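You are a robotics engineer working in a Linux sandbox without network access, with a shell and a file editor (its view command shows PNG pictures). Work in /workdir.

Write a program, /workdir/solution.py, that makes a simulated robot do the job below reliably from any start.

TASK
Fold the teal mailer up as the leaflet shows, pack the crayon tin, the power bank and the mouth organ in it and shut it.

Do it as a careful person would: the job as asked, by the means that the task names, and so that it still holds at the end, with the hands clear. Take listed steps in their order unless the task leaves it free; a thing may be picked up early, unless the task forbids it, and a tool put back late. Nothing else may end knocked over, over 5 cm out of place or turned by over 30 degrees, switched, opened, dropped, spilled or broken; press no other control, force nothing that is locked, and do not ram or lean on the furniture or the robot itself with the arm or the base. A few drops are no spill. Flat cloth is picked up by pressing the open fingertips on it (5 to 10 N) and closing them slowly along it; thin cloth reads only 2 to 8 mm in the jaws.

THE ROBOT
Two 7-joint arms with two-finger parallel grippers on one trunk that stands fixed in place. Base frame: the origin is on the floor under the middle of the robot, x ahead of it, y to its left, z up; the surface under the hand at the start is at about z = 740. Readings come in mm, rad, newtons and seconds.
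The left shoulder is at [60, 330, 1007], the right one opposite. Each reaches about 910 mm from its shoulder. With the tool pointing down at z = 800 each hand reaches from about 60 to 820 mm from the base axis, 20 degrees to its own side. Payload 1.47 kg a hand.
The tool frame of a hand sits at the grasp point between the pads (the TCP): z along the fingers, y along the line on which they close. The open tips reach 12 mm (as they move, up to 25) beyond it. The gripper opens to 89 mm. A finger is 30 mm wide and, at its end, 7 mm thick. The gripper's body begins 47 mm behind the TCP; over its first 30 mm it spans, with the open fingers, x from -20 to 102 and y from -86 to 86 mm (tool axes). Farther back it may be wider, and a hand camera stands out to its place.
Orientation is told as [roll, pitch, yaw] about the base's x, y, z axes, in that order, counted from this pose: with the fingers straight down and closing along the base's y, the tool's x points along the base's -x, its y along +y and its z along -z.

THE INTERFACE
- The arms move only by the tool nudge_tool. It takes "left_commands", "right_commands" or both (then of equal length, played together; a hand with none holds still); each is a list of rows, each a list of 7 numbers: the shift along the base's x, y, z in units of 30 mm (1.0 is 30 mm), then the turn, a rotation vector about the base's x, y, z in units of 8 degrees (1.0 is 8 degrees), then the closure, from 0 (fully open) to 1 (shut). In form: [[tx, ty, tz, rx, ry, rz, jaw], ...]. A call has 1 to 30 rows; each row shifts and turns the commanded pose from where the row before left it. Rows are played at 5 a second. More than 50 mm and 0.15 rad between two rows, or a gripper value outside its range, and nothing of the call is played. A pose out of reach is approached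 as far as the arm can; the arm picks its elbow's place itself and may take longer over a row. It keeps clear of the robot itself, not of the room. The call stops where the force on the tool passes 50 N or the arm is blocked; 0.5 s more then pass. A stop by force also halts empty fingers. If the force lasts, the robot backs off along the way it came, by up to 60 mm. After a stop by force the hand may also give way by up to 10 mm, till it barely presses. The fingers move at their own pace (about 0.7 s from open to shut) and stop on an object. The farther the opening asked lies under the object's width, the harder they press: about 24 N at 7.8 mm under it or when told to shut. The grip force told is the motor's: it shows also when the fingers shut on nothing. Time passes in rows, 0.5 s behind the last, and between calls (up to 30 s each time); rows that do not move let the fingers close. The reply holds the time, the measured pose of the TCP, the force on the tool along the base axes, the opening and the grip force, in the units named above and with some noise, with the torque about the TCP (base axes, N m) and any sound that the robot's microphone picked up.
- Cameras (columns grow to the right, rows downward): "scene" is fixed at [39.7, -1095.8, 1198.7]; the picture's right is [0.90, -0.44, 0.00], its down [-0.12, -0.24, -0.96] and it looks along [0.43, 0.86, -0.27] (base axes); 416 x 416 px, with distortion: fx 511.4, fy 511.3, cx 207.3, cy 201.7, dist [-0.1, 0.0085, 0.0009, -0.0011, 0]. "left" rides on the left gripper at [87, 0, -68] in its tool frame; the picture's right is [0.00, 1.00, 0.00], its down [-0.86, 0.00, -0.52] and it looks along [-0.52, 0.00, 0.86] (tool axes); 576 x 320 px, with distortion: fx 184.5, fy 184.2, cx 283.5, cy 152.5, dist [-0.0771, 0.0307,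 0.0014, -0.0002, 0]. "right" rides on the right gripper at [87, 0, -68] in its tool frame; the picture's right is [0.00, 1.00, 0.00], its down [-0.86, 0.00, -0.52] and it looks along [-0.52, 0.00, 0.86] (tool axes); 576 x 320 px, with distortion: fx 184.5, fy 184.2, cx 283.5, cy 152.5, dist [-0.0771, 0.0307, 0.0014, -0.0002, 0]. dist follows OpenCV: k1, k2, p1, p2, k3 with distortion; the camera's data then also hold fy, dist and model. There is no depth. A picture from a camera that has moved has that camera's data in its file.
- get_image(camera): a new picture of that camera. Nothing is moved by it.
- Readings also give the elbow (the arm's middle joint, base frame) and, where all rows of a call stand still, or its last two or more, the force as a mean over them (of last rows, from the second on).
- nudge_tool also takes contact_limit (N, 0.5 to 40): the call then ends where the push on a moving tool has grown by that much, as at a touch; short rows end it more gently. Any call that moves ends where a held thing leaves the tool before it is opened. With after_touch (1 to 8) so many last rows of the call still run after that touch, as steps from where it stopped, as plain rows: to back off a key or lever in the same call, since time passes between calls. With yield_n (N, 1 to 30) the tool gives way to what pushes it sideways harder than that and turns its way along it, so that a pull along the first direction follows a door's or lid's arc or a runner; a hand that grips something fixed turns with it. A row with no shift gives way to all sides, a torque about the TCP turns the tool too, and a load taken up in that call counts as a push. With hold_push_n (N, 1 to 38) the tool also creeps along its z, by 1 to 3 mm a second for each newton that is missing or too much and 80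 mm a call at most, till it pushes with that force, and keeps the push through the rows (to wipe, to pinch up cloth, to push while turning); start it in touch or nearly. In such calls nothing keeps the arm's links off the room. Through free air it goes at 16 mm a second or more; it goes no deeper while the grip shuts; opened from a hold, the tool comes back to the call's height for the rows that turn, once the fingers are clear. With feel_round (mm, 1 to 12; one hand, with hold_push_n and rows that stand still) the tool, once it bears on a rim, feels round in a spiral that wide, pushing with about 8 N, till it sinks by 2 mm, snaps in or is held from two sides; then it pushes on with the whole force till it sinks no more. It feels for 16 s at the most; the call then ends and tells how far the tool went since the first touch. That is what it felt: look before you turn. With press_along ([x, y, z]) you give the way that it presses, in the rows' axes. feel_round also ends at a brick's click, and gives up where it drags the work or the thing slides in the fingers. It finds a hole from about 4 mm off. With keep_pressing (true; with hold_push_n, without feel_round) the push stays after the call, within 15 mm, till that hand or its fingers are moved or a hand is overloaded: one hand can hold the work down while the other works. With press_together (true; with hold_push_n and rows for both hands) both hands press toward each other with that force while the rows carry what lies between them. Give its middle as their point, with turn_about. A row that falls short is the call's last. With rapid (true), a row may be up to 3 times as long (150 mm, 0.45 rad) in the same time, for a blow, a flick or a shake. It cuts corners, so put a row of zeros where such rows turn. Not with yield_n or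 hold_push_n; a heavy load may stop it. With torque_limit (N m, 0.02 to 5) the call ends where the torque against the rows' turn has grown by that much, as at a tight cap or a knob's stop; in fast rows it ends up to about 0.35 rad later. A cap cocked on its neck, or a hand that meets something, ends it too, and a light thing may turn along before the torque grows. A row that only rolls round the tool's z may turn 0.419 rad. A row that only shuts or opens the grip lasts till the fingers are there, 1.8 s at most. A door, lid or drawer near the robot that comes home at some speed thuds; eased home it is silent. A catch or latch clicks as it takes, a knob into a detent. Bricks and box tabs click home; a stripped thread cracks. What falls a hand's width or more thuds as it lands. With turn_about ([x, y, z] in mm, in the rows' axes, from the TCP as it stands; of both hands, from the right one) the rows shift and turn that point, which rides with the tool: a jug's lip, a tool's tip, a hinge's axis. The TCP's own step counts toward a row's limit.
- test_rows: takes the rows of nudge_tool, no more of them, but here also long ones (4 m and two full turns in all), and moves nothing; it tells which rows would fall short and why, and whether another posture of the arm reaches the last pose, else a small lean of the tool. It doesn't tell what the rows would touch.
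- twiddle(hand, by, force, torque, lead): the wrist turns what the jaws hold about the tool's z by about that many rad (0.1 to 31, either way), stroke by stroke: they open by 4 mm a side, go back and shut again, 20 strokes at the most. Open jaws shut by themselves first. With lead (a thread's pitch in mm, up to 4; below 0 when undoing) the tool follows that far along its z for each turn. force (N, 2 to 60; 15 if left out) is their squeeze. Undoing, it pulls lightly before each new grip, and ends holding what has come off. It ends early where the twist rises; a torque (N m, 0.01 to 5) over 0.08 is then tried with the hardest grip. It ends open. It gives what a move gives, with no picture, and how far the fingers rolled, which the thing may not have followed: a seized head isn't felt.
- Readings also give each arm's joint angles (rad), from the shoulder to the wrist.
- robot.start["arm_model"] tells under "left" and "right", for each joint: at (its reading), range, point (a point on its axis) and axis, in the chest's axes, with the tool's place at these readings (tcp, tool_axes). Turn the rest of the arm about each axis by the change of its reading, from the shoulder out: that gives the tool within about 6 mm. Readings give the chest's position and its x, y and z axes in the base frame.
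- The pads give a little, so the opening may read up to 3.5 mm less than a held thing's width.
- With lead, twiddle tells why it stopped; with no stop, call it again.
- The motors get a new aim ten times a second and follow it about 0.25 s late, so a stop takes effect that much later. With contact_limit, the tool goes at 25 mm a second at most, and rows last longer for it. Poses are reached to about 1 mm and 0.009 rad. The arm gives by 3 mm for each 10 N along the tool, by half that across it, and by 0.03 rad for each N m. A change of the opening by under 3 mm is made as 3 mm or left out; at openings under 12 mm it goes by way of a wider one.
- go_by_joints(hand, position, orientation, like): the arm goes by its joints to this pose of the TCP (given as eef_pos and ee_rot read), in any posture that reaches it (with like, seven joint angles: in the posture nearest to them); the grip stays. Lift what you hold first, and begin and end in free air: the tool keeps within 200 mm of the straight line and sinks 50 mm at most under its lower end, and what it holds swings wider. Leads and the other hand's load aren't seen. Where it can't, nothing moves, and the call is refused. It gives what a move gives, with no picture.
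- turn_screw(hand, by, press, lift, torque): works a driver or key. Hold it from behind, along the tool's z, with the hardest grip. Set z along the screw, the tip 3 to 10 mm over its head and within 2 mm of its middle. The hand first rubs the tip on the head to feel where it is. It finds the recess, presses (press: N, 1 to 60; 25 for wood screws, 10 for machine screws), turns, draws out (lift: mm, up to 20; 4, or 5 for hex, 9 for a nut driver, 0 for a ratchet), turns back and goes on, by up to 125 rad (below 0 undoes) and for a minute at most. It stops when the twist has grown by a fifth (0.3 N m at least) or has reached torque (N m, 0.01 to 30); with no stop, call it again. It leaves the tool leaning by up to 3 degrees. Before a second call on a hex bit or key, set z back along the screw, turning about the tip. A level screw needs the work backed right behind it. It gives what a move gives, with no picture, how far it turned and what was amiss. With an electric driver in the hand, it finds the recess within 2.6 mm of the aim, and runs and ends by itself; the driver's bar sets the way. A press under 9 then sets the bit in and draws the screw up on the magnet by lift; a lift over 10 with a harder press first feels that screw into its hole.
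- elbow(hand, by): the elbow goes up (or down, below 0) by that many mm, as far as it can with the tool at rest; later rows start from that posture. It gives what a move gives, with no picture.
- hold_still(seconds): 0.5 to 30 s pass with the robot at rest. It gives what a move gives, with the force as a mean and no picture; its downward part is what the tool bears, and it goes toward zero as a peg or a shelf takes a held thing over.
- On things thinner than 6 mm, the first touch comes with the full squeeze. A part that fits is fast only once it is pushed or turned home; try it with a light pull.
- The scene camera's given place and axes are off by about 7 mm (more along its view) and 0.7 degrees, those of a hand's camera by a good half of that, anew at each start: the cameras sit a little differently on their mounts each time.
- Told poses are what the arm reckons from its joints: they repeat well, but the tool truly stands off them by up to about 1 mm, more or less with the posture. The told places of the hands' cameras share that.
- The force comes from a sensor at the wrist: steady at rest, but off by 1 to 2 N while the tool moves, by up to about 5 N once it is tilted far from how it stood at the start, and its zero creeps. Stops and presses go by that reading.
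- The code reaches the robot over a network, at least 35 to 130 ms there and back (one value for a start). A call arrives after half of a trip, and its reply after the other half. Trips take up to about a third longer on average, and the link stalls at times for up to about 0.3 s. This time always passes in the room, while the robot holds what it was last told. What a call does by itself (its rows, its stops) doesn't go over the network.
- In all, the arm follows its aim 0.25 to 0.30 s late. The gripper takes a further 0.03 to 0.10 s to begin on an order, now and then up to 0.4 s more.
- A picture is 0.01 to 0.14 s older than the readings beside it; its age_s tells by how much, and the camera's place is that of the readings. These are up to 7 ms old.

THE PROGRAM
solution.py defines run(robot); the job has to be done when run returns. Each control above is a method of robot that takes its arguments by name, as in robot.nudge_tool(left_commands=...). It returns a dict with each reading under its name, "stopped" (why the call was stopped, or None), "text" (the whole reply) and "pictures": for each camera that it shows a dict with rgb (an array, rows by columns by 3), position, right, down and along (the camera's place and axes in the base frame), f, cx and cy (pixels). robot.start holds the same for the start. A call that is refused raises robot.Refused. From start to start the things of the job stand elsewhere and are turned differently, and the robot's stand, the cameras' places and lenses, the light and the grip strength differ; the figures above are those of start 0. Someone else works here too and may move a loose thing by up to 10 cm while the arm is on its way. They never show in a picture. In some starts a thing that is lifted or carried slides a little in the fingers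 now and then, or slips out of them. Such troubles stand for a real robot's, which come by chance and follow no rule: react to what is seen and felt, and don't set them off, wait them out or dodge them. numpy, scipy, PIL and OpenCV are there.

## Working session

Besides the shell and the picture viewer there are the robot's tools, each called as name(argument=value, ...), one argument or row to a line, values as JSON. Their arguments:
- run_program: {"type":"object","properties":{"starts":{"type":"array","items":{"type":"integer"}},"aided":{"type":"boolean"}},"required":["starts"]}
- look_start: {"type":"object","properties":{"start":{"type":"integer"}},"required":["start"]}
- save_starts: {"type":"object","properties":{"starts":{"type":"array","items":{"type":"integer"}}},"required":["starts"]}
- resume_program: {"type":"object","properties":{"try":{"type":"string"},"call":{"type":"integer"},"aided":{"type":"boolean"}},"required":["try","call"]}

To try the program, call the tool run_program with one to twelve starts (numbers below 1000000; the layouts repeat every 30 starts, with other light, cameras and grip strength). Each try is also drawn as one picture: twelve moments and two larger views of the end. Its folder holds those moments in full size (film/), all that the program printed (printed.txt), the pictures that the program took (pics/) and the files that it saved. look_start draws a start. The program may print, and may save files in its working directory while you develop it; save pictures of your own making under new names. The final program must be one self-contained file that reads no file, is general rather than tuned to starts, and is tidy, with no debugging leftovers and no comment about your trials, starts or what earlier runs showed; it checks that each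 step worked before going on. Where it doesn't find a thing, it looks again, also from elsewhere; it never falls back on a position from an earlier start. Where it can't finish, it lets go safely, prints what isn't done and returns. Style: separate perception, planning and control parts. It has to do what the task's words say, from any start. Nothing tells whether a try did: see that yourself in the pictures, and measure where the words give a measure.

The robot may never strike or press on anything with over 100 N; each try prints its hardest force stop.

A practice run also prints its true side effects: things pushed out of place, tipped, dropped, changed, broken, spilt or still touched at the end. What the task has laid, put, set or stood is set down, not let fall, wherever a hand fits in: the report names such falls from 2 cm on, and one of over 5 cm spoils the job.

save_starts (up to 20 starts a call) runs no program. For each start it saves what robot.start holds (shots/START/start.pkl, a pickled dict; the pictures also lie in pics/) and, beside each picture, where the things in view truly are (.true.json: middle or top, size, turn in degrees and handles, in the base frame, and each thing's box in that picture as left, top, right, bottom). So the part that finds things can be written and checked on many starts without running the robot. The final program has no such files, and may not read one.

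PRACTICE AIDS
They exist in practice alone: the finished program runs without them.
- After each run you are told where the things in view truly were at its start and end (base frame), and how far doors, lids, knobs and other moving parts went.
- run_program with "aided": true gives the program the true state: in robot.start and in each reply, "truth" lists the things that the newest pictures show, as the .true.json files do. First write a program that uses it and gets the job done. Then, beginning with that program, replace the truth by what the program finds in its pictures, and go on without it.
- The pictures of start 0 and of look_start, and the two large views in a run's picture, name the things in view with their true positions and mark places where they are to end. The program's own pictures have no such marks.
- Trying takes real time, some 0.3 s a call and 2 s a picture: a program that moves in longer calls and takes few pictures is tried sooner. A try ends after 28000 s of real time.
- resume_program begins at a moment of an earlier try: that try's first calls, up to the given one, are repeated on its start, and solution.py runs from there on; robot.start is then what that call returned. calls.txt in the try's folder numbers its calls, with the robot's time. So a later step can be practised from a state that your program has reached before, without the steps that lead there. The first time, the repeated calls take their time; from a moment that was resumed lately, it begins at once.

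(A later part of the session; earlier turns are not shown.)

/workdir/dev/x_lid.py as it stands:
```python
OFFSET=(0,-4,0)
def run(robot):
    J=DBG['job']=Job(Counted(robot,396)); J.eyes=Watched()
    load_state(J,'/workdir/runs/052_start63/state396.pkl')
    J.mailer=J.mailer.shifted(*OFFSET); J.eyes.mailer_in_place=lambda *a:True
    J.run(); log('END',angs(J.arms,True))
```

resume_program(
  try="052_start63",
  call=396,
  aided=true,
)

```text
start 63: the program ran to its end; ended at 965 s after 23 calls; force stops 0; side effects: none; picture: runs/054_start63/film.png
truly, at the start (base frame, mm): teal mailer middle [634.0, 69.0, 741.0], turned 13.0 degrees; crayon tin middle [682.0, -239.0, 748.0], turned -38.0 degrees; teal mailer inside top [633.0, 73.0, 743.0], turned 13.0 degrees; power bank middle [510.0, -274.0, 748.0], turned 24.0 degrees; mouth organ middle [666.0, 435.0, 749.0], turned -123.0 degrees; teal mailer left lid wing middle [491.0, 217.0, 741.0], turned to 0.0 degrees (shut 90.0, open 0.0); teal mailer left back ear middle [502.0, 128.0, 741.0], turned to 0.0 degrees (shut 90.0, open 0.0); teal mailer lid middle [594.0, 241.0, 741.0], turned to -0.0 degrees (shut 90.0, open 0.0); teal mailer tuck flap middle [575.0, 323.0, 741.0], turned to -0.0 degrees (shut 90.0, open 0.0); teal mailer left inner wall middle [442.0, 24.0, 741.0], turned to 0.0 degrees (shut 90.0, open 0.0); teal mailer left wall top middle [476.0, 32.0, 741.0], turned to 0.0 degrees (shut 90.0, open 0.0); teal mailer left outer wall middle [511.0, 41.0, 741.0], turned to -0.0 degrees (shut 90.0, open 0.0); teal mailer back wall middle [614.0, 156.0, 741.0], turned to -0.0 degrees (shut 90.0, open 0.0); teal mailer left front ear middle [542.0, -42.0, 741.0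], turned to -0.0 degrees (shut 90.0, open 0.0); teal mailer right lid wing middle [697.0, 265.0, 741.0], turned to 0.0 degrees (shut 90.0, open 0.0); teal mailer right back ear middle [726.0, 181.0, 741.0], turned to 0.0 degrees (shut 90.0, open 0.0)
truly, at the end (base frame, mm): teal mailer left wall top middle [480.0, 70.0, 806.0], turned to 93.0 degrees (shut 90.0, open 0.0); teal mailer right wall top middle [480.0, -110.0, 806.0], turned to 92.9 degrees (shut 90.0, open 0.0); teal mailer left lid wing middle [481.0, 60.0, 780.0], turned to 95.6 degrees (shut 90.0, open 0.0); teal mailer right lid wing middle [481.0, -99.0, 780.0], turned to 95.7 degrees (shut 90.0, open 0.0); teal mailer left outer wall middle [480.0, 74.0, 774.0], turned to 89.6 degrees (shut 90.0, open 0.0); teal mailer right outer wall middle [480.0, -113.0, 774.0], turned to 89.6 degrees (shut 90.0, open 0.0); teal mailer left inner wall middle [480.0, 67.0, 774.0], turned to 86.3 degrees (shut 90.0, open 0.0); teal mailer right inner wall middle [480.0, -106.0, 774.0], turned to 86.5 degrees (shut 90.0, open 0.0); teal mailer lid middle [480.0, -20.0, 804.0], turned to 91.1 degrees (shut 90.0, open 0.0); teal mailer back wall middle [536.0, -20.0, 774.0], turned to 91.2 degrees (shut 90.0, open 0.0); teal mailer front wall middle [423.0, -20.0, 774.0], turned to 89.2 degrees (shut 90.0, open 0.0)
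truly, parts that move: teal mailer left lid wing turns from 90 (shut) to 0 (open) degrees: 0 at the start, 0 to 95.8 on the way, 95.6 at the end; teal mailer left back ear turns from 90 (shut) to 0 (open) degrees: 0 at the start, 0 to 89.5 on the way, 89.5 at the end; teal mailer lid turns from 90 (shut) to 0 (open) degrees: -0 at the start, -41.9 to 91.3 on the way, 91.1 at the end; teal mailer tuck flap turns from 90 (shut) to 0 (open) degrees: -0 at the start, -0 to 106.8 on the way, 88.6 at the end; teal mailer left inner wall turns from 90 (shut) to 0 (open) degrees: 0 at the start, 0 to 86.3 on the way, 86.3 at the end; teal mailer left wall top turns from 90 (shut) to 0 (open) degrees: 0 at the start, 0 to 93 on the way, 93 at the end; teal mailer left outer wall turns from 90 (shut) to 0 (open) degrees: -0 at the start, -0 to 90.3 on the way, 89.6 at the end; teal mailer back wall turns from 90 (shut) to 0 (open) degrees: -0 at the start, -0 to 91.2 on the way, 91.2 at the end
```

```bash
cd /workdir; cut -c1-110 $(ls -d runs/054*)/log.txt | sed 's/shut_lid://' | sed -n 7,22p; ./mkfinal
```

```text
#404 926s 1681 r(-1,-34,109) F(1,0,3) Lid=48
#405 928s 1683 r(0,-30,107) o81 
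#406 930s 1683 r(0,-25,108) o71 
#407 932s 1683 r(0,-18,107) F(2,2,1) o58 Tk=94
#409 935s 1683 r(0,-15,103) o52 Lid=51 Tk=106
#410 937s 1685 r(0,-16,99) F(1,-2,4) o54 Lid=55
#411 939s 1685 r(0,-15,91) F(0,-2,4) o60 Lid=61
#412 941s 1685 r(0,-15,84) F(0,-1,3) o68 Lid=65
#413 944s 1690 r(0,-64,69) F(1,0,2) o67 Lid=88 Tk=92
#414 947s pres r(0,-62,63) F(3,1,8) o68 Lid=91 Tk=88
#415 956s wait 
#416 959s 1694 r(1,-68,135) o66 l(-89,-11,134) 
#417 964s look:1216 l(-129,59,240) r(130,57,240) 
SEE -0.2,0.5,-0.2 Lid=88(91) Tk=90(89)
==== #419 leave the box clear of the table's edge bW=91 fW=89 LbE=90 LfE=90 LiW=86 LWg=96 LoW=90 LWt=93 Lid=91
END bW=91 fW=89 LbE=90 LfE=90 LiW=86 LWg=96 LoW=90 LWt=93 Lid=91 RbE=90 RfE=90 RiW=86 RWg=96 RoW=90 RWt=93 Tk=
```

```bash
cd /workdir; sed -i 's/^OFFSET=.*/OFFSET=(2.5,4,0)/' dev/x_lid.py; ./mk dev/stub.py dev/x_lid.py
```

```text
(no output)
```

resume_program(
  try="052_start63",
  call=396,
  aided=true,
)

```text
start 63: the program ran to its end; ended at 967 s after 25 calls; force stops 0; side effects: none; picture: runs/055_start63/film.png
truly, at the start (base frame, mm): teal mailer middle [634.0, 69.0, 741.0], turned 13.0 degrees; crayon tin middle [682.0, -239.0, 748.0], turned -38.0 degrees; teal mailer inside top [633.0, 73.0, 743.0], turned 13.0 degrees; power bank middle [510.0, -274.0, 748.0], turned 24.0 degrees; mouth organ middle [666.0, 435.0, 749.0], turned -123.0 degrees; teal mailer left lid wing middle [491.0, 217.0, 741.0], turned to 0.0 degrees (shut 90.0, open 0.0); teal mailer left back ear middle [502.0, 128.0, 741.0], turned to 0.0 degrees (shut 90.0, open 0.0); teal mailer lid middle [594.0, 241.0, 741.0], turned to -0.0 degrees (shut 90.0, open 0.0); teal mailer tuck flap middle [575.0, 323.0, 741.0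], turned to -0.0 degrees (shut 90.0, open 0.0); teal mailer left inner wall middle [442.0, 24.0, 741.0], turned to 0.0 degrees (shut 90.0, open 0.0); teal mailer left wall top middle [476.0, 32.0, 741.0], turned to 0.0 degrees (shut 90.0, open 0.0); teal mailer left outer wall middle [511.0, 41.0, 741.0], turned to -0.0 degrees (shut 90.0, open 0.0); teal mailer back wall middle [614.0, 156.0, 741.0], turned to -0.0 degrees (shut 90.0, open 0.0); teal mailer left front ear middle [542.0, -42.0, 741.0], turned to -0.0 degrees (shut 90.0, open 0.0); teal mailer right lid wing middle [697.0, 265.0, 741.0], turned to 0.0 degrees (shut 90.0, open 0.0); teal mailer right back ear middle [726.0, 181.0, 741.0], turned to 0.0 degrees (shut 90.0, open 0.0)
truly, at the end (base frame, mm): teal mailer left wall top middle [479.0, 70.0, 806.0], turned to 93.1 degrees (shut 90.0, open 0.0); teal mailer right wall top middle [477.0, -110.0, 806.0], turned to 92.9 degrees (shut 90.0, open 0.0); teal mailer left lid wing middle [480.0, 60.0, 780.0], turned to 94.6 degrees (shut 90.0, open 0.0); teal mailer right lid wing middle [478.0, -100.0, 780.0], turned to 94.1 degrees (shut 90.0, open 0.0); teal mailer left outer wall middle [479.0, 73.0, 774.0], turned to 89.6 degrees (shut 90.0, open 0.0); teal mailer left inner wall middle [479.0, 66.0, 774.0], turned to 86.3 degrees (shut 90.0, open 0.0); teal mailer right outer wall middle [477.0, -114.0, 774.0], turned to 89.6 degrees (shut 90.0, open 0.0); teal mailer right inner wall middle [477.0, -106.0, 774.0], turned to 86.5 degrees (shut 90.0, open 0.0); teal mailer lid middle [478.0, -20.0, 804.0], turned to 91.1 degrees (shut 90.0, open 0.0); teal mailer back wall middle [534.0, -21.0, 774.0], turned to 91.2 degrees (shut 90.0,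 open 0.0); teal mailer front wall middle [421.0, -19.0, 774.0], turned to 89.2 degrees (shut 90.0, open 0.0); leaflet middle [949.0, -16.0, 873.0], turned -101.0 degrees
truly, parts that move: teal mailer left lid wing turns from 90 (shut) to 0 (open) degrees: 0 at the start, 0 to 95.8 on the way, 94.6 at the end; teal mailer left back ear turns from 90 (shut) to 0 (open) degrees: 0 at the start, 0 to 89.5 on the way, 89.5 at the end; teal mailer lid turns from 90 (shut) to 0 (open) degrees: -0 at the start, -41.9 to 91.3 on the way, 91.1 at the end; teal mailer tuck flap turns from 90 (shut) to 0 (open) degrees: -0 at the start, -0 to 124.3 on the way, 88.5 at the end; teal mailer left inner wall turns from 90 (shut) to 0 (open) degrees: 0 at the start, 0 to 86.3 on the way, 86.3 at the end; teal mailer left wall top turns from 90 (shut) to 0 (open) degrees: 0 at the start, 0 to 93.1 on the way, 93.1 at the end; teal mailer left outer wall turns from 90 (shut) to 0 (open) degrees: -0 at the start, -0 to 90.4 on the way, 89.6 at the end; teal mailer back wall turns from 90 (shut) to 0 (open) degrees: -0 at the start, -0 to 91.2 on the way, 91.2 at the end
```

```bash
cd /workdir; cut -c1-110 $(ls -d runs/055*)/log.txt | sed 's/shut_lid://' | sed -n 4,22p; ./mkfinal;  awk 'length>120{print FILENAME": "FNR": "length}' solution.py
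```

```text
#401 918s 1679 l(-88,-10,73) F(-1,-3,4) 
#403 921s hold l(-87,-10,73) F(-1,-2,11) 
#404 922s 1680 r(0,101,141) 
#405 928s 1681 r(-1,-35,109) F(1,0,3) Lid=44
#406 930s 1683 r(1,-27,109) F(1,2,3) o83 Lid=40 Tk=87
#408 932s 1683 r(0,-25,109) F(2,-1,2) o70 M(-2,-6,1)y-1 t0 Lid=42 Tk=95
#409 934s 1683 r(0,-17,106) o60 Tk=111
#410 936s 1683 r(0,-15,104) F(2,2,2) o52 Lid=44 RWg=94 Tk=120
#411 938s 1685 r(0,-16,99) F(3,-2,5) o56 Lid=49
#412 940s 1685 r(-1,-14,92) F(2,0,5) o60 Lid=54 Tk=124
#413 942s 1685 r(-1,-16,85) F(1,-1,4) o69 Lid=59 Tk=119
#415 946s 1690 r(0,-65,71) F(2,1,2) o67 Lid=87 Tk=93
#416 950s pres r(-1,-63,63) F(3,1,8) o68 Lid=91 Tk=88
#417 958s wait 
#418 962s 1694 r(1,-67,136) o67 l(-88,-10,135) 
#419 966s look:1216 l(-130,59,239) r(130,57,239) 
SEE 0.1,-0.2,-0.1 Lid=88(91) Tk=91(88)
==== #421 leave the box clear of the table's edge bW=91 fW=89 LbE=90 LfE=90 LiW=86 LWg=95 LoW=90 LWt=93 Lid=91
END bW=91 fW=89 LbE=90 LfE=90 LiW=86 LWg=95 LoW=90 LWt=93 Lid=91 RbE=90 RfE=90 RiW=86 RWg=94 RoW=90 RWt=93 Tk=
```

```bash
cd /workdir; ./mkfinal; cp solution.py dev/old/final_056.py; grep -c "DBG\|truth\|debug" solution.py
```

```text
0
```

run_program(
  starts=[132,137,142,144,149,127,128,130,131,133,135,138],
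)

```text
start 132: the program ran to its end; ended at 943 s after 404 calls; force stops 0; side effects: none; picture: runs/056_start132/film.png
truly, at the start (base frame, mm): teal mailer middle [516.0, -5.0, 741.0], turned -75.0 degrees; crayon tin middle [766.0, -210.0, 748.0], turned -77.0 degrees; teal mailer inside top [520.0, -4.0, 743.0], turned -75.0 degrees; power bank middle [523.0, -434.0, 748.0], turned 74.0 degrees; mouth organ middle [598.0, 261.0, 749.0], turned -108.0 degrees; teal mailer right inner wall middle [567.0, -195.0, 741.0], turned to 0.0 degrees (shut 90.0, open 0.0); teal mailer right wall top middle [558.0, -161.0, 741.0], turned to 0.0 degrees (shut 90.0, open 0.0); teal mailer right front ear middle [461.0, -139.0, 741.0], turned to -0.0 degrees (shut 90.0, open 0.0); teal mailer right outer wall middle [548.0, -127.0, 741.0], turned to -0.0 degrees (shut 90.0, open 0.0); teal mailer right back ear middle [630.0, -93.0, 741.0], turned to 0.0 degrees (shut 90.0, open 0.0); teal mailer left wall top middle [474.0, 151.0, 741.0], turned to 0.0 degrees (shut 90.0, open 0.0); teal mailer left outer wall middle [483.0, 117.0, 741.0], turned to -0.0 degrees (shut 90.0, open 0.0); teal mailer left inner wall middle [465.0, 185.0, 741.0], turned to 0.0 degrees (shut 90.0, open 0.0); teal mailer left front ear middle [401.0, 83.0, 741.0], turned to -0.0 degrees (shut 90.0, open 0.0); teal mailer front wall middle [430.0, -28.0, 741.0], turned to 0.0 degrees (shut 90.0, open 0.0); teal mailer left back ear middle [571.0, 129.0, 741.0], turned to 0.0 degrees (shut 90.0, open 0.0)
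truly, at the end (base frame, mm): teal mailer left wall top middle [482.0, 89.0, 806.0], turned to 93.8 degrees (shut 90.0, open 0.0); teal mailer right wall top middle [479.0, -91.0, 806.0], turned to 92.8 degrees (shut 90.0, open 0.0); teal mailer left lid wing middle [483.0, 79.0, 780.0], turned to 95.5 degrees (shut 90.0, open 0.0); teal mailer right lid wing middle [480.0, -80.0, 780.0], turned to 97.5 degrees (shut 90.0, open 0.0); teal mailer left outer wall middle [482.0, 93.0, 774.0], turned to 89.6 degrees (shut 90.0, open 0.0); teal mailer right outer wall middle [479.0, -94.0, 774.0], turned to 89.6 degrees (shut 90.0, open 0.0); teal mailer left inner wall middle [482.0, 86.0, 774.0], turned to 85.6 degrees (shut 90.0, open 0.0); teal mailer right inner wall middle [479.0, -87.0, 774.0], turned to 86.5 degrees (shut 90.0, open 0.0); teal mailer lid middle [481.0, -1.0, 804.0], turned to 91.1 degrees (shut 90.0, open 0.0); teal mailer back wall middle [536.0, -2.0, 774.0], turned to 91.2 degrees (shut 90.0, open 0.0); teal mailer front wall middle [423.0, 0.0, 774.0], turned to 89.2 degrees (shut 90.0, open 0.0); leaflet middle [933.0, 39.0, 873.0], turned -88.0 degrees
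truly, parts that move: teal mailer right inner wall turns from 90 (shut) to 0 (open) degrees: 0 at the start, 0 to 110.3 on the way, 86.5 at the end; teal mailer right wall top turns from 90 (shut) to 0 (open) degrees: 0 at the start, 0 to 99.2 on the way, 92.8 at the end; teal mailer right front ear turns from 90 (shut) to 0 (open) degrees: -0 at the start, -43.2 to 150.1 on the way, 89.5 at the end; teal mailer right outer wall turns from 90 (shut) to 0 (open) degrees: -0 at the start, -0 to 90.4 on the way, 89.6 at the end; teal mailer right back ear turns from 90 (shut) to 0 (open) degrees: 0 at the start, -74 to 153.3 on the way, 89.5 at the end; teal mailer left wall top turns from 90 (shut) to 0 (open) degrees: 0 at the start, 0 to 99.2 on the way, 93.8 at the end; teal mailer left outer wall turns from 90 (shut) to 0 (open) degrees: -0 at the start, -0 to 90.4 on the way, 89.6 at the end; teal mailer left inner wall turns from 90 (shut) to 0 (open) degrees: 0 at the start, 0 to 109.1 on the way, 85.6 at the end
While trying to pack the crayon tin: the crayon tin is not in the fingers

start 137: the program ran to its end; ended at 855 s after 372 calls; force stops 0; side effects: none; picture: runs/056_start137/film.png
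truly, at the start (base frame, mm): teal mailer middle [538.0, 63.0, 741.0], turned -108.0 degrees; crayon tin middle [577.0, -290.0, 748.0], turned -106.0 degrees; teal mailer inside top [542.0, 62.0, 743.0], turned -108.0 degrees; power bank middle [745.0, -145.0, 748.0], turned 112.0 degrees; mouth organ middle [567.0, 403.0, 749.0], turned 11.0 degrees; teal mailer left front ear middle [490.0, 200.0, 741.0], turned to -0.0 degrees (shut 90.0, open 0.0); teal mailer right inner wall middle [477.0, -124.0, 741.0], turned to 0.0 degrees (shut 90.0, open 0.0); teal mailer right wall top middle [488.0, -90.0, 741.0], turned to 0.0 degrees (shut 90.0, open 0.0); teal mailer right outer wall middle [499.0, -56.0, 741.0], turned to -0.0 degrees (shut 90.0, open 0.0); teal mailer right front ear middle [419.0, -19.0, 741.0], turned to -0.0 degrees (shut 90.0, open 0.0); teal mailer left wall top middle [588.0, 217.0, 741.0], turned to 0.0 degrees (shut 90.0, open 0.0); teal mailer left outer wall middle [577.0, 183.0, 741.0], turned to -0.0 degrees (shut 90.0, open 0.0); teal mailer left inner wall middle [599.0, 251.0, 741.0], turned to 0.0 degrees (shut 90.0, open 0.0); teal mailer front wall middle [454.0, 91.0, 741.0], turned to -0.0 degrees (shut 90.0, open 0.0); teal mailer right back ear middle [586.0, -73.0, 741.0], turned to 0.0 degrees (shut 90.0, open 0.0); teal mailer left back ear middle [657.0, 146.0, 741.0], turned to 0.0 degrees (shut 90.0, open 0.0)
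truly, at the end (base frame, mm): teal mailer right wall top middle [506.0, -69.0, 806.0], turned to 93.2 degrees (shut 90.0, open 0.0); teal mailer left wall top middle [503.0, 111.0, 806.0], turned to 92.9 degrees (shut 90.0, open 0.0); teal mailer right lid wing middle [507.0, -59.0, 780.0], turned to 95.3 degrees (shut 90.0, open 0.0); teal mailer left lid wing middle [505.0, 101.0, 780.0], turned to 95.2 degrees (shut 90.0, open 0.0); teal mailer right outer wall middle [506.0, -73.0, 774.0], turned to 89.6 degrees (shut 90.0, open 0.0); teal mailer left outer wall middle [503.0, 114.0, 774.0], turned to 89.6 degrees (shut 90.0, open 0.0); teal mailer right inner wall middle [506.0, -65.0, 774.0], turned to 86.1 degrees (shut 90.0, open 0.0); teal mailer left inner wall middle [504.0, 107.0, 774.0], turned to 86.5 degrees (shut 90.0, open 0.0); teal mailer lid middle [505.0, 21.0, 804.0], turned to 91.2 degrees (shut 90.0, open 0.0); teal mailer back wall middle [561.0, 22.0, 774.0], turned to 91.1 degrees (shut 90.0, open 0.0); teal mailer front wall middle [448.0, 20.0, 774.0], turned to 89.2 degrees (shut 90.0, open 0.0)
truly, parts that move: teal mailer left front ear turns from 90 (shut) to 0 (open) degrees: -0 at the start, -44.6 to 152.1 on the way, 89.5 at the end; teal mailer right inner wall turns from 90 (shut) to 0 (open) degrees: 0 at the start, 0 to 108.8 on the way, 86.1 at the end; teal mailer right wall top turns from 90 (shut) to 0 (open) degrees: 0 at the start, 0 to 99.4 on the way, 93.2 at the end; teal mailer right outer wall turns from 90 (shut) to 0 (open) degrees: -0 at the start, -0 to 90.4 on the way, 89.6 at the end; teal mailer right front ear turns from 90 (shut) to 0 (open) degrees: -0 at the start, -44.6 to 150.8 on the way, 89.5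 at the end; teal mailer left wall top turns from 90 (shut) to 0 (open) degrees: 0 at the start, 0 to 98.6 on the way, 92.9 at the end; teal mailer left outer wall turns from 90 (shut) to 0 (open) degrees: -0 at the start, -0 to 90.4 on the way, 89.6 at the end; teal mailer left inner wall turns from 90 (shut) to 0 (open) degrees: 0 at the start, 0 to 109.3 on the way, 86.5 at the end

start 142: the program ran to its end; ended at 916 s after 402 calls; force stops 0; side effects: none; picture: runs/056_start142/film.png
truly, at the start (base frame, mm): teal mailer middle [562.0, -19.0, 741.0], turned -76.0 degrees; crayon tin middle [576.0, -363.0, 748.0], turned -116.0 degrees; teal mailer inside top [566.0, -18.0, 743.0], turned -76.0 degrees; power bank middle [728.0, -293.0, 748.0], turned 149.0 degrees; mouth organ middle [713.0, 315.0, 749.0], turned -168.0 degrees; teal mailer right front ear middle [504.0, -151.0, 741.0], turned to -0.0 degrees (shut 90.0, open 0.0); teal mailer right inner wall middle [608.0, -210.0, 741.0], turned to 0.0 degrees (shut 90.0, open 0.0); teal mailer right wall top middle [600.0, -176.0, 741.0], turned to 0.0 degrees (shut 90.0, open 0.0); teal mailer left front ear middle [449.0, 72.0, 741.0], turned to -0.0 degrees (shut 90.0, open 0.0); teal mailer left wall top middle [524.0, 139.0, 741.0], turned to 0.0 degrees (shut 90.0, open 0.0); teal mailer right outer wall middle [591.0, -141.0, 741.0], turned to -0.0 degrees (shut 90.0, open 0.0); teal mailer left inner wall middle [515.0, 173.0, 741.0], turned to 0.0 degrees (shut 90.0, open 0.0); teal mailer left outer wall middle [532.0, 104.0, 741.0], turned to -0.0 degrees (shut 90.0, open 0.0); teal mailer front wall middle [476.0, -40.0, 741.0], turned to 0.0 degrees (shut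 90.0, open 0.0); teal mailer left back ear middle [620.0, 114.0, 741.0], turned to 0.0 degrees (shut 90.0, open 0.0); teal mailer right back ear middle [674.0, -110.0, 741.0], turned to 0.0 degrees (shut 90.0, open 0.0)
truly, at the end (base frame, mm): teal mailer left wall top middle [505.0, 84.0, 806.0], turned to 93.0 degrees (shut 90.0, open 0.0); teal mailer right wall top middle [502.0, -96.0, 806.0], turned to 93.0 degrees (shut 90.0, open 0.0); teal mailer left lid wing middle [506.0, 74.0, 780.0], turned to 94.6 degrees (shut 90.0, open 0.0); teal mailer right lid wing middle [504.0, -86.0, 780.0], turned to 94.7 degrees (shut 90.0, open 0.0); teal mailer left outer wall middle [505.0, 87.0, 774.0], turned to 89.6 degrees (shut 90.0, open 0.0); teal mailer right outer wall middle [502.0, -100.0, 774.0], turned to 89.6 degrees (shut 90.0, open 0.0); teal mailer left inner wall middle [505.0, 80.0, 774.0], turned to 86.3 degrees (shut 90.0, open 0.0); teal mailer right inner wall middle [503.0, -92.0, 774.0], turned to 86.3 degrees (shut 90.0, open 0.0); teal mailer lid middle [504.0, -6.0, 804.0], turned to 91.1 degrees (shut 90.0, open 0.0); teal mailer back wall middle [559.0, -7.0, 774.0], turned to 91.2 degrees (shut 90.0, open 0.0); teal mailer front wall middle [447.0, -5.0, 774.0], turned to 89.2 degrees (shut 90.0, open 0.0)
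truly, parts that move: teal mailer right front ear turns from 90 (shut) to 0 (open) degrees: -0 at the start, -47.1 to 154.1 on the way, 89.5 at the end; teal mailer right inner wall turns from 90 (shut) to 0 (open) degrees: 0 at the start, 0 to 110.5 on the way, 86.3 at the end; teal mailer right wall top turns from 90 (shut) to 0 (open) degrees: 0 at the start, 0 to 96.8 on the way, 93 at the end; teal mailer left front ear turns from 90 (shut) to 0 (open) degrees: -0 at the start, -47.1 to 152.7 on the way, 89.5 at the end; teal mailer left wall top turns from 90 (shut) to 0 (open) degrees: 0 at the start, 0 to 98.9 on the way, 93 at the end; teal mailer right outer wall turns from 90 (shut) to 0 (open) degrees: -0 at the start, -0 to 90.4 on the way, 89.6 at the end; teal mailer left inner wall turns from 90 (shut) to 0 (open) degrees: 0 at the start, 0 to 109.1 on the way, 86.3 at the end; teal mailer left outer wall turns from 90 (shut) to 0 (open) degrees: -0 at the start, -0 to 90.4 on the way, 89.6 at the end
While trying to lay the blank out at the table's edge: the crayon tin is not in the fingers

start 144: the program ran to its end; ended at 911 s after 400 calls; force stops 0; side effects: none; picture: runs/056_start144/film.png
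truly, at the start (base frame, mm): teal mailer middle [583.0, 202.0, 741.0], turned -169.0 degrees; crayon tin middle [655.0, -151.0, 748.0], turned 100.0 degrees; teal mailer inside top [584.0, 198.0, 743.0], turned -169.0 degrees; power bank middle [474.0, -118.0, 748.0], turned -47.0 degrees; mouth organ middle [573.0, 419.0, 749.0], turned -88.0 degrees; teal mailer right lid wing middle [512.0, 9.0, 741.0], turned to 0.0 degrees (shut 90.0, open 0.0); teal mailer front wall middle [566.0, 289.0, 741.0], turned to 0.0 degrees (shut 90.0, open 0.0); teal mailer right front ear middle [454.0, 267.0, 741.0], turned to -0.0 degrees (shut 90.0, open 0.0); teal mailer right back ear middle [486.0, 94.0, 741.0], turned to 0.0 degrees (shut 90.0, open 0.0); teal mailer tuck flap middle [632.0, -54.0, 741.0], turned to -0.0 degrees (shut 90.0, open 0.0); teal mailer lid middle [616.0, 29.0, 741.0], turned to -0.0 degrees (shut 90.0, open 0.0); teal mailer left front ear middle [680.0, 310.0, 741.0], turned to -0.0 degrees (shut 90.0, open 0.0); teal mailer right outer wall middle [459.0, 178.0, 741.0], turned to -0.0 degrees (shut 90.0, open 0.0); teal mailer back wall middle [600.0, 114.0, 741.0], turned to -0.0 degrees (shut 90.0, open 0.0); teal mailer right wall top middle [424.0, 172.0, 741.0], turned to 0.0 degrees (shut 90.0, open 0.0); teal mailer right inner wall middle [389.0, 165.0, 741.0], turned to 0.0 degrees (shut 90.0, open 0.0)
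truly, at the end (base frame, mm): teal mailer right wall top middle [482.0, -87.0, 806.0], turned to 92.9 degrees (shut 90.0, open 0.0); teal mailer left wall top middle [478.0, 94.0, 806.0], turned to 93.0 degrees (shut 90.0, open 0.0); teal mailer right lid wing middle [483.0, -77.0, 780.0], turned to 92.8 degrees (shut 90.0, open 0.0); teal mailer left lid wing middle [480.0, 84.0, 780.0], turned to 93.5 degrees (shut 90.0, open 0.0); teal mailer right outer wall middle [482.0, -90.0, 774.0], turned to 89.6 degrees (shut 90.0, open 0.0); teal mailer right inner wall middle [482.0, -83.0, 774.0], turned to 86.4 degrees (shut 90.0, open 0.0); teal mailer left outer wall middle [478.0, 97.0, 774.0], turned to 89.6 degrees (shut 90.0, open 0.0); teal mailer left inner wall middle [478.0, 90.0, 774.0], turned to 86.3 degrees (shut 90.0, open 0.0); teal mailer lid middle [480.0, 4.0, 804.0], turned to 91.1 degrees (shut 90.0, open 0.0); teal mailer back wall middle [536.0, 5.0, 774.0], turned to 91.2 degrees (shut 90.0, open 0.0); teal mailer front wall middle [423.0, 2.0, 774.0], turned to 89.2 degrees (shut 90.0, open 0.0); leaflet middle [954.0, 50.0, 873.0], turned -90.0 degrees
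truly, parts that move: teal mailer right lid wing turns from 90 (shut) to 0 (open) degrees: 0 at the start, -23 to 161.5 on the way, 92.8 at the end; teal mailer front wall turns from 90 (shut) to 0 (open) degrees: 0 at the start, -3.6 to 150.9 on the way, 89.2 at the end; teal mailer right front ear turns from 90 (shut) to 0 (open) degrees: -0 at the start, -44.3 to 150 on the way, 89.5 at the end; teal mailer right back ear turns from 90 (shut) to 0 (open) degrees: 0 at the start, -69.2 to 150.7 on the way, 89.5 at the end; teal mailer tuck flap turns from 90 (shut) to 0 (open) degrees: -0 at the start, -0 to 141.4 on the way, 88.5 at the end; teal mailer lid turns from 90 (shut) to 0 (open) degrees: -0 at the start, -76.3 to 91.3 on the way, 91.1 at the end; teal mailer left front ear turns from 90 (shut) to 0 (open) degrees: -0 at the start, -44.3 to 150.9 on the way, 89.5 at the end; teal mailer right outer wall turns from 90 (shut) to 0 (open) degrees: -0 at the start, -0 to 90.4 on the way, 89.6 at the end

start 149: the program ran to its end; ended at 868 s after 375 calls; force stops 0; side effects: none; picture: runs/056_start149/film.png
truly, at the start (base frame, mm): teal mailer middle [581.0, -155.0, 741.0], turned 149.0 degrees; crayon tin middle [408.0, -481.0, 748.0], turned -127.0 degrees; teal mailer inside top [579.0, -158.0, 743.0], turned 149.0 degrees; power bank middle [687.0, -375.0, 748.0], turned 54.0 degrees; mouth organ middle [439.0, 176.0, 749.0], turned -179.0 degrees; teal mailer right front ear middle [528.0, -20.0, 741.0], turned to -0.0 degrees (shut 90.0, open 0.0); teal mailer right inner wall middle [413.0, -53.0, 741.0], turned to 0.0 degrees (shut 90.0, open 0.0); teal mailer right wall top middle [443.0, -71.0, 741.0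], turned to 0.0 degrees (shut 90.0, open 0.0); teal mailer right outer wall middle [473.0, -90.0, 741.0], turned to -0.0 degrees (shut 90.0, open 0.0); teal mailer tuck flap middle [446.0, -377.0, 741.0], turned to -0.0 degrees (shut 90.0, open 0.0); teal mailer lid middle [490.0, -306.0, 741.0], turned to -0.0 degrees (shut 90.0, open 0.0); teal mailer right lid wing middle [399.0, -251.0, 741.0], turned to 0.0 degrees (shut 90.0, open 0.0); teal mailer front wall middle [627.0, -79.0, 741.0], turned to 0.0 degrees (shut 90.0, open 0.0); teal mailer right back ear middle [437.0, -170.0, 741.0], turned to 0.0 degrees (shut 90.0, open 0.0); teal mailer back wall middle [535.0, -231.0, 741.0], turned to -0.0 degrees (shut 90.0, open 0.0); teal mailer left lid wing middle [580.0, -361.0, 741.0], turned to 0.0 degrees (shut 90.0, open 0.0)
truly, at the end (base frame, mm): teal mailer right wall top middle [485.0, -61.0, 806.0], turned to 92.8 degrees (shut 90.0, open 0.0); teal mailer left wall top middle [481.0, 119.0, 806.0], turned to 93.1 degrees (shut 90.0, open 0.0); teal mailer right lid wing middle [485.0, -52.0, 780.0], turned to 92.8 degrees (shut 90.0, open 0.0); teal mailer left lid wing middle [483.0, 109.0, 780.0], turned to 94.2 degrees (shut 90.0, open 0.0); teal mailer right outer wall middle [485.0, -64.0, 774.0], turned to 89.6 degrees (shut 90.0, open 0.0); teal mailer left outer wall middle [481.0, 123.0, 774.0], turned to 89.6 degrees (shut 90.0, open 0.0); teal mailer right inner wall middle [484.0, -57.0, 774.0], turned to 86.5 degrees (shut 90.0, open 0.0); teal mailer left inner wall middle [481.0, 116.0, 774.0], turned to 86.3 degrees (shut 90.0, open 0.0); teal mailer lid middle [483.0, 29.0, 804.0], turned to 91.2 degrees (shut 90.0, open 0.0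); teal mailer back wall middle [539.0, 30.0, 774.0], turned to 91.2 degrees (shut 90.0, open 0.0); teal mailer front wall middle [426.0, 28.0, 774.0], turned to 89.2 degrees (shut 90.0, open 0.0); leaflet middle [933.0, -191.0, 873.0], turned -93.0 degrees
truly, parts that move: teal mailer right front ear turns from 90 (shut) to 0 (open) degrees: -0 at the start, -40.7 to 148.3 on the way, 89.5 at the end; teal mailer right inner wall turns from 90 (shut) to 0 (open) degrees: 0 at the start, 0 to 110.5 on the way, 86.5 at the end; teal mailer right wall top turns from 90 (shut) to 0 (open) degrees: 0 at the start, -0.1 to 99.3 on the way, 92.8 at the end; teal mailer right outer wall turns from 90 (shut) to 0 (open) degrees: -0 at the start, -0 to 90.4 on the way, 89.6 at the end; teal mailer tuck flap turns from 90 (shut) to 0 (open) degrees: -0 at the start, -0 to 141.1 on the way, 88.5 at the end; teal mailer lid turns from 90 (shut) to 0 (open) degrees: -0 at the start, -76.4 to 91.3 on the way, 91.2 at the end; teal mailer right lid wing turns from 90 (shut) to 0 (open) degrees: 0 at the start, -21.4 to 159.1 on the way, 92.8 at the end; teal mailer front wall turns from 90 (shut) to 0 (open) degrees: 0 at the start, -3.9 to 150 on the way, 89.2 at the end

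start 127: the program ran to its end; ended at 869 s after 382 calls; force stops 0; side effects: none; picture: runs/056_start127/film.png
truly, at the start (base frame, mm): teal mailer middle [488.0, 22.0, 741.0], turned -105.0 degrees; crayon tin middle [477.0, -272.0, 748.0], turned 69.0 degrees; teal mailer inside top [492.0, 21.0, 743.0], turned -105.0 degrees; power bank middle [699.0, -169.0, 748.0], turned 31.0 degrees; mouth organ middle [441.0, 339.0, 749.0], turned 16.0 degrees; teal mailer left front ear middle [433.0, 155.0, 741.0], turned to -0.0 degrees (shut 90.0, open 0.0); teal mailer left outer wall middle [520.0, 144.0, 741.0], turned to -0.0 degrees (shut 90.0, open 0.0); teal mailer left wall top middle [530.0, 178.0, 741.0], turned to 0.0 degrees (shut 90.0, open 0.0); teal mailer left inner wall middle [539.0, 212.0, 741.0], turned to 0.0 degrees (shut 90.0, open 0.0); teal mailer front wall middle [403.0, 44.0, 741.0], turned to 0.0 degrees (shut 90.0, open 0.0); teal mailer right inner wall middle [438.0, -169.0, 741.0], turned to 0.0 degrees (shut 90.0, open 0.0); teal mailer right wall top middle [447.0, -135.0, 741.0], turned to 0.0 degrees (shut 90.0, open 0.0); teal mailer right outer wall middle [456.0, -100.0, 741.0], turned to -0.0 degrees (shut 90.0, open 0.0); teal mailer right front ear middle [374.0, -67.0, 741.0], turned to -0.0 degrees (shut 90.0, open 0.0); teal mailer left back ear middle [602.0, 111.0, 741.0], turned to 0.0 degrees (shut 90.0, open 0.0); teal mailer right back ear middle [544.0, -112.0, 741.0], turned to 0.0 degrees (shut 90.0, open 0.0)
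truly, at the end (base frame, mm): teal mailer right wall top middle [477.0, -79.0, 806.0], turned to 92.9 degrees (shut 90.0, open 0.0); teal mailer left wall top middle [480.0, 101.0, 806.0], turned to 93.1 degrees (shut 90.0, open 0.0); teal mailer right lid wing middle [478.0, -69.0, 780.0], turned to 94.5 degrees (shut 90.0, open 0.0); teal mailer left lid wing middle [480.0, 91.0, 780.0], turned to 93.7 degrees (shut 90.0, open 0.0); teal mailer right outer wall middle [477.0, -83.0, 774.0], turned to 89.6 degrees (shut 90.0, open 0.0); teal mailer left outer wall middle [480.0, 104.0, 774.0], turned to 89.6 degrees (shut 90.0, open 0.0); teal mailer right inner wall middle [477.0, -76.0, 774.0], turned to 86.5 degrees (shut 90.0, open 0.0); teal mailer left inner wall middle [480.0, 97.0, 774.0], turned to 86.3 degrees (shut 90.0, open 0.0); teal mailer lid middle [479.0, 11.0, 804.0], turned to 91.0 degrees (shut 90.0, open 0.0); teal mailer back wall middle [534.0, 10.0, 774.0], turned to 91.2 degrees (shut 90.0, open 0.0); teal mailer front wall middle [421.0, 12.0, 774.0], turned to 89.2 degrees (shut 90.0, open 0.0)
truly, parts that move: teal mailer left front ear turns from 90 (shut) to 0 (open) degrees: -0 at the start, -44.7 to 151.5 on the way, 89.5 at the end; teal mailer left outer wall turns from 90 (shut) to 0 (open) degrees: -0 at the start, -0 to 90.4 on the way, 89.6 at the end; teal mailer left wall top turns from 90 (shut) to 0 (open) degrees: 0 at the start, 0 to 99.1 on the way, 93.1 at the end; teal mailer left inner wall turns from 90 (shut) to 0 (open) degrees: 0 at the start, 0 to 110.5 on the way, 86.3 at the end; teal mailer front wall turns from 90 (shut) to 0 (open) degrees: 0 at the start, -3.7 to 151 on the way, 89.2 at the end; teal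 mailer right inner wall turns from 90 (shut) to 0 (open) degrees: 0 at the start, 0 to 110.2 on the way, 86.5 at the end; teal mailer right wall top turns from 90 (shut) to 0 (open) degrees: 0 at the start, 0 to 99.3 on the way, 92.9 at the end; teal mailer right outer wall turns from 90 (shut) to 0 (open) degrees: -0 at the start, -0 to 90.4 on the way, 89.6 at the end

start 128: the program ran to its end; ended at 882 s after 395 calls; force stops 0; side effects: none; picture: runs/056_start128/film.png
truly, at the start (base frame, mm): teal mailer middle [536.0, -16.0, 741.0], turned -131.0 degrees; crayon tin middle [537.0, -350.0, 748.0], turned 24.0 degrees; teal mailer inside top [539.0, -18.0, 743.0], turned -131.0 degrees; power bank middle [727.0, -355.0, 748.0], turned 1.0 degrees; mouth organ middle [554.0, 231.0, 749.0], turned -11.0 degrees; teal mailer right inner wall middle [407.0, -165.0, 741.0], turned to 0.0 degrees (shut 90.0, open 0.0); teal mailer right wall top middle [430.0, -139.0, 741.0], turned to -0.0 degrees (shut 90.0, open 0.0); teal mailer right back ear middle [527.0, -160.0, 741.0], turned to 0.0 degrees (shut 90.0, open 0.0); teal mailer right outer wall middle [453.0, -111.0, 741.0], turned to -0.0 degrees (shut 90.0, open 0.0); teal mailer front wall middle [468.0, 42.0, 741.0], turned to 0.0 degrees (shut 90.0, open 0.0); teal mailer left front ear middle [544.0, 129.0, 741.0], turned to -0.0 degrees (shut 90.0, open 0.0); teal mailer right lid wing middle [601.0, -211.0, 741.0], turned to 0.0 degrees (shut 90.0, open 0.0); teal mailer right front ear middle [394.0, -46.0, 741.0], turned to -0.0 degrees (shut 90.0, open 0.0); teal mailer left outer wall middle [618.0, 80.0, 741.0], turned to -0.0 degrees (shut 90.0, open 0.0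); teal mailer left wall top middle [641.0, 107.0, 741.0], turned to 0.0 degrees (shut 90.0, open 0.0); teal mailer back wall middle [603.0, -74.0, 741.0], turned to -0.0 degrees (shut 90.0, open 0.0)
truly, at the end (base frame, mm): teal mailer right wall top middle [482.0, -88.0, 806.0], turned to 93.0 degrees (shut 90.0, open 0.0); teal mailer left wall top middle [482.0, 92.0, 806.0], turned to 93.0 degrees (shut 90.0, open 0.0); teal mailer right lid wing middle [483.0, -78.0, 780.0], turned to 95.3 degrees (shut 90.0, open 0.0); teal mailer left lid wing middle [483.0, 82.0, 780.0], turned to 94.3 degrees (shut 90.0, open 0.0); teal mailer right outer wall middle [482.0, -92.0, 774.0], turned to 89.6 degrees (shut 90.0, open 0.0); teal mailer right inner wall middle [482.0, -85.0, 774.0], turned to 86.3 degrees (shut 90.0, open 0.0); teal mailer left outer wall middle [482.0, 95.0, 774.0], turned to 89.6 degrees (shut 90.0, open 0.0); teal mailer left inner wall middle [482.0, 88.0, 774.0], turned to 86.4 degrees (shut 90.0, open 0.0); teal mailer lid middle [482.0, 2.0, 804.0], turned to 91.1 degrees (shut 90.0, open 0.0); teal mailer back wall middle [537.0, 2.0, 774.0], turned to 91.2 degrees (shut 90.0, open 0.0); teal mailer front wall middle [425.0, 2.0, 774.0], turned to 89.2 degrees (shut 90.0, open 0.0)
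truly, parts that move: teal mailer right inner wall turns from 90 (shut) to 0 (open) degrees: 0 at the start, 0 to 108 on the way, 86.3 at the end; teal mailer right wall top turns from 90 (shut) to 0 (open) degrees: -0 at the start, -0 to 99.4 on the way, 93 at the end; teal mailer right back ear turns from 90 (shut) to 0 (open) degrees: 0 at the start, -72.7 to 151.7 on the way, 89.5 at the end; teal mailer right outer wall turns from 90 (shut) to 0 (open) degrees: -0 at the start, -0 to 90.4 on the way, 89.6 at the end; teal mailer front wall turns from 90 (shut) to 0 (open) degrees: 0 at the start, -3.6 to 151.5 on the way, 89.2 at the end; teal mailer left front ear turns from 90 (shut) to 0 (open) degrees: -0 at the start, -46.5 to 151.4 on the way, 89.5 at the end; teal mailer right lid wing turns from 90 (shut) to 0 (open) degrees: 0 at the start, -23.7 to 161.1 on the way, 95.3 at the end; teal mailer right front ear turns from 90 (shut) to 0 (open) degrees: -0 at the start, -46.5 to 152.3 on the way, 89.5 at the end

start 130: the program ran to its end; ended at 847 s after 376 calls; force stops 0; side effects: none; picture: runs/056_start130/film.png
truly, at the start (base frame, mm): teal mailer middle [519.0, -25.0, 741.0], turned 25.0 degrees; crayon tin middle [394.0, -383.0, 748.0], turned -173.0 degrees; teal mailer inside top [517.0, -21.0, 743.0], turned 25.0 degrees; power bank middle [371.0, -290.0, 748.0], turned -32.0 degrees; mouth organ middle [649.0, 321.0, 749.0], turned 53.0 degrees; teal mailer lid middle [443.0, 135.0, 741.0], turned to -0.0 degrees (shut 90.0, open 0.0); teal mailer back wall middle [480.0, 56.0, 741.0], turned to -0.0 degrees (shut 90.0, open 0.0); teal mailer tuck flap middle [407.0, 210.0, 741.0], turned to -0.0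 degrees (shut 90.0, open 0.0); teal mailer left lid wing middle [347.0, 89.0, 741.0], turned to 0.0 degrees (shut 90.0, open 0.0); teal mailer right lid wing middle [539.0, 180.0, 741.0], turned to 0.0 degrees (shut 90.0, open 0.0); teal mailer left back ear middle [377.0, 5.0, 741.0], turned to 0.0 degrees (shut 90.0, open 0.0); teal mailer right back ear middle [585.0, 104.0, 741.0], turned to 0.0 degrees (shut 90.0, open 0.0); teal mailer left front ear middle [452.0, -153.0, 741.0], turned to -0.0 degrees (shut 90.0, open 0.0); teal mailer front wall middle [557.0, -105.0, 741.0], turned to 0.0 degrees (shut 90.0, open 0.0); teal mailer left outer wall middle [405.0, -79.0, 741.0], turned to -0.0 degrees (shut 90.0, open 0.0); teal mailer right outer wall middle [632.0, 30.0, 741.0], turned to -0.0 degrees (shut 90.0, open 0.0)
truly, at the end (base frame, mm): teal mailer left wall top middle [483.0, 88.0, 806.0], turned to 93.4 degrees (shut 90.0, open 0.0); teal mailer right wall top middle [482.0, -92.0, 806.0], turned to 92.9 degrees (shut 90.0, open 0.0); teal mailer left lid wing middle [484.0, 78.0, 780.0], turned to 94.2 degrees (shut 90.0, open 0.0); teal mailer right lid wing middle [483.0, -82.0, 780.0], turned to 93.0 degrees (shut 90.0, open 0.0); teal mailer left outer wall middle [483.0, 92.0, 774.0], turned to 89.6 degrees (shut 90.0, open 0.0); teal mailer right outer wall middle [482.0, -95.0, 774.0], turned to 89.6 degrees (shut 90.0, open 0.0); teal mailer left inner wall middle [483.0, 85.0, 774.0], turned to 86.0 degrees (shut 90.0, open 0.0); teal mailer right inner wall middle [482.0, -88.0, 774.0], turned to 86.4 degrees (shut 90.0, open 0.0); teal mailer lid middle [483.0, -2.0, 804.0], turned to 91.1 degrees (shut 90.0, open 0.0); teal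 mailer back wall middle [539.0, -2.0, 774.0], turned to 91.2 degrees (shut 90.0, open 0.0); teal mailer front wall middle [426.0, -1.0, 774.0], turned to 89.2 degrees (shut 90.0, open 0.0); leaflet middle [896.0, -39.0, 873.0], turned -94.0 degrees
truly, parts that move: teal mailer lid turns from 90 (shut) to 0 (open) degrees: -0 at the start, -77.9 to 91.3 on the way, 91.1 at the end; teal mailer back wall turns from 90 (shut) to 0 (open) degrees: -0 at the start, -0.5 to 159.3 on the way, 91.2 at the end; teal mailer tuck flap turns from 90 (shut) to 0 (open) degrees: -0 at the start, -0.1 to 141.9 on the way, 88.5 at the end; teal mailer left lid wing turns from 90 (shut) to 0 (open) degrees: 0 at the start, 0 to 159.9 on the way, 94.2 at the end; teal mailer right lid wing turns from 90 (shut) to 0 (open) degrees: 0 at the start, -23.7 to 157.7 on the way, 93 at the end; teal mailer left back ear turns from 90 (shut) to 0 (open) degrees: 0 at the start, -72.7 to 151.7 on the way, 89.5 at the end; teal mailer right back ear turns from 90 (shut) to 0 (open) degrees: 0 at the start, -72.7 to 152.4 on the way, 89.5 at the end; teal mailer left front ear turns from 90 (shut) to 0 (open) degrees: -0 at the start, -46.5 to 150.5 on the way, 89.5 at the end

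start 131: the program ran to its end; ended at 1052 s after 452 calls; force stops 0; side effects: none; picture: runs/056_start131/film.png
truly, at the start (base frame, mm): teal mailer middle [619.0, 21.0, 741.0], turned 80.0 degrees; crayon tin middle [493.0, -262.0, 748.0], turned -75.0 degrees; teal mailer inside top [615.0, 22.0, 743.0], turned 80.0 degrees; power bank middle [754.0, -283.0, 748.0], turned 89.0 degrees; mouth organ middle [525.0, 309.0, 749.0], turned -25.0 degrees; teal mailer right lid wing middle [462.0, 156.0, 741.0], turned to 0.0 degrees (shut 90.0, open 0.0); teal mailer lid middle [445.0, 51.0, 741.0], turned to -0.0 degrees (shut 90.0, open 0.0); teal mailer tuck flap middle [362.0, 65.0, 741.0], turned to -0.0 degrees (shut 90.0, open 0.0); teal mailer right back ear middle [552.0, 150.0, 741.0], turned to 0.0 degrees (shut 90.0, open 0.0); teal mailer back wall middle [531.0, 36.0, 741.0], turned to -0.0 degrees (shut 90.0, open 0.0); teal mailer left lid wing middle [427.0, -53.0, 741.0], turned to 0.0 degrees (shut 90.0, open 0.0); teal mailer right outer wall middle [640.0, 146.0, 741.0], turned to -0.0 degrees (shut 90.0, open 0.0); teal mailer left back ear middle [513.0, -77.0, 741.0], turned to 0.0 degrees (shut 90.0, open 0.0); teal mailer right wall top middle [646.0, 181.0, 741.0], turned to 0.0 degrees (shut 90.0, open 0.0); teal mailer left inner wall middle [585.0, -173.0, 741.0], turned to 0.0 degrees (shut 90.0, open 0.0); teal mailer left wall top middle [591.0, -138.0, 741.0], turned to 0.0 degrees (shut 90.0, open 0.0)
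truly, at the end (base frame, mm): teal mailer left wall top middle [482.0, 79.0, 806.0], turned to 93.7 degrees (shut 90.0, open 0.0); teal mailer right wall top middle [477.0, -101.0, 806.0], turned to 92.9 degrees (shut 90.0, open 0.0); teal mailer left lid wing middle [483.0, 69.0, 780.0], turned to 94.6 degrees (shut 90.0, open 0.0); teal mailer right lid wing middle [478.0, -91.0, 780.0], turned to 94.4 degrees (shut 90.0, open 0.0); teal mailer left outer wall middle [482.0, 82.0, 774.0], turned to 89.6 degrees (shut 90.0, open 0.0); teal mailer left inner wall middle [482.0, 75.0, 774.0], turned to 85.6 degrees (shut 90.0, open 0.0); teal mailer right outer wall middle [477.0, -105.0, 774.0], turned to 89.6 degrees (shut 90.0, open 0.0); teal mailer right inner wall middle [477.0, -97.0, 774.0], turned to 86.4 degrees (shut 90.0, open 0.0); teal mailer lid middle [480.0, -11.0, 804.0], turned to 91.2 degrees (shut 90.0, open 0.0); teal mailer back wall middle [535.0, -13.0, 774.0], turned to 91.2 degrees (shut 90.0, open 0.0); teal mailer front wall middle [423.0, -9.0, 774.0], turned to 89.2 degrees (shut 90.0, open 0.0)
truly, parts that move: teal mailer right lid wing turns from 90 (shut) to 0 (open) degrees: 0 at the start, -24.1 to 159.9 on the way, 94.4 at the end; teal mailer lid turns from 90 (shut) to 0 (open) degrees: -0 at the start, -71.5 to 91.3 on the way, 91.2 at the end; teal mailer tuck flap turns from 90 (shut) to 0 (open) degrees: -0 at the start, -0 to 141.2 on the way, 88.5 at the end; teal mailer right back ear turns from 90 (shut) to 0 (open) degrees: 0 at the start, -52.4 to 151.3 on the way, 89.5 at the end; teal mailer back wall turns from 90 (shut) to 0 (open) degrees: -0 at the start, -0.8 to 153.1 on the way, 91.2 at the end; teal mailer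 left lid wing turns from 90 (shut) to 0 (open) degrees: 0 at the start, -0.3 to 158.1 on the way, 94.6 at the end; teal mailer right outer wall turns from 90 (shut) to 0 (open) degrees: -0 at the start, -0 to 90.4 on the way, 89.6 at the end; teal mailer left back ear turns from 90 (shut) to 0 (open) degrees: 0 at the start, -52.4 to 152.7 on the way, 89.5 at the end
While trying to lay the blank out at the table's edge: the power bank is not in the fingers

start 133: the program ran to its end; ended at 867 s after 378 calls; force stops 0; side effects: none; picture: runs/056_start133/film.png
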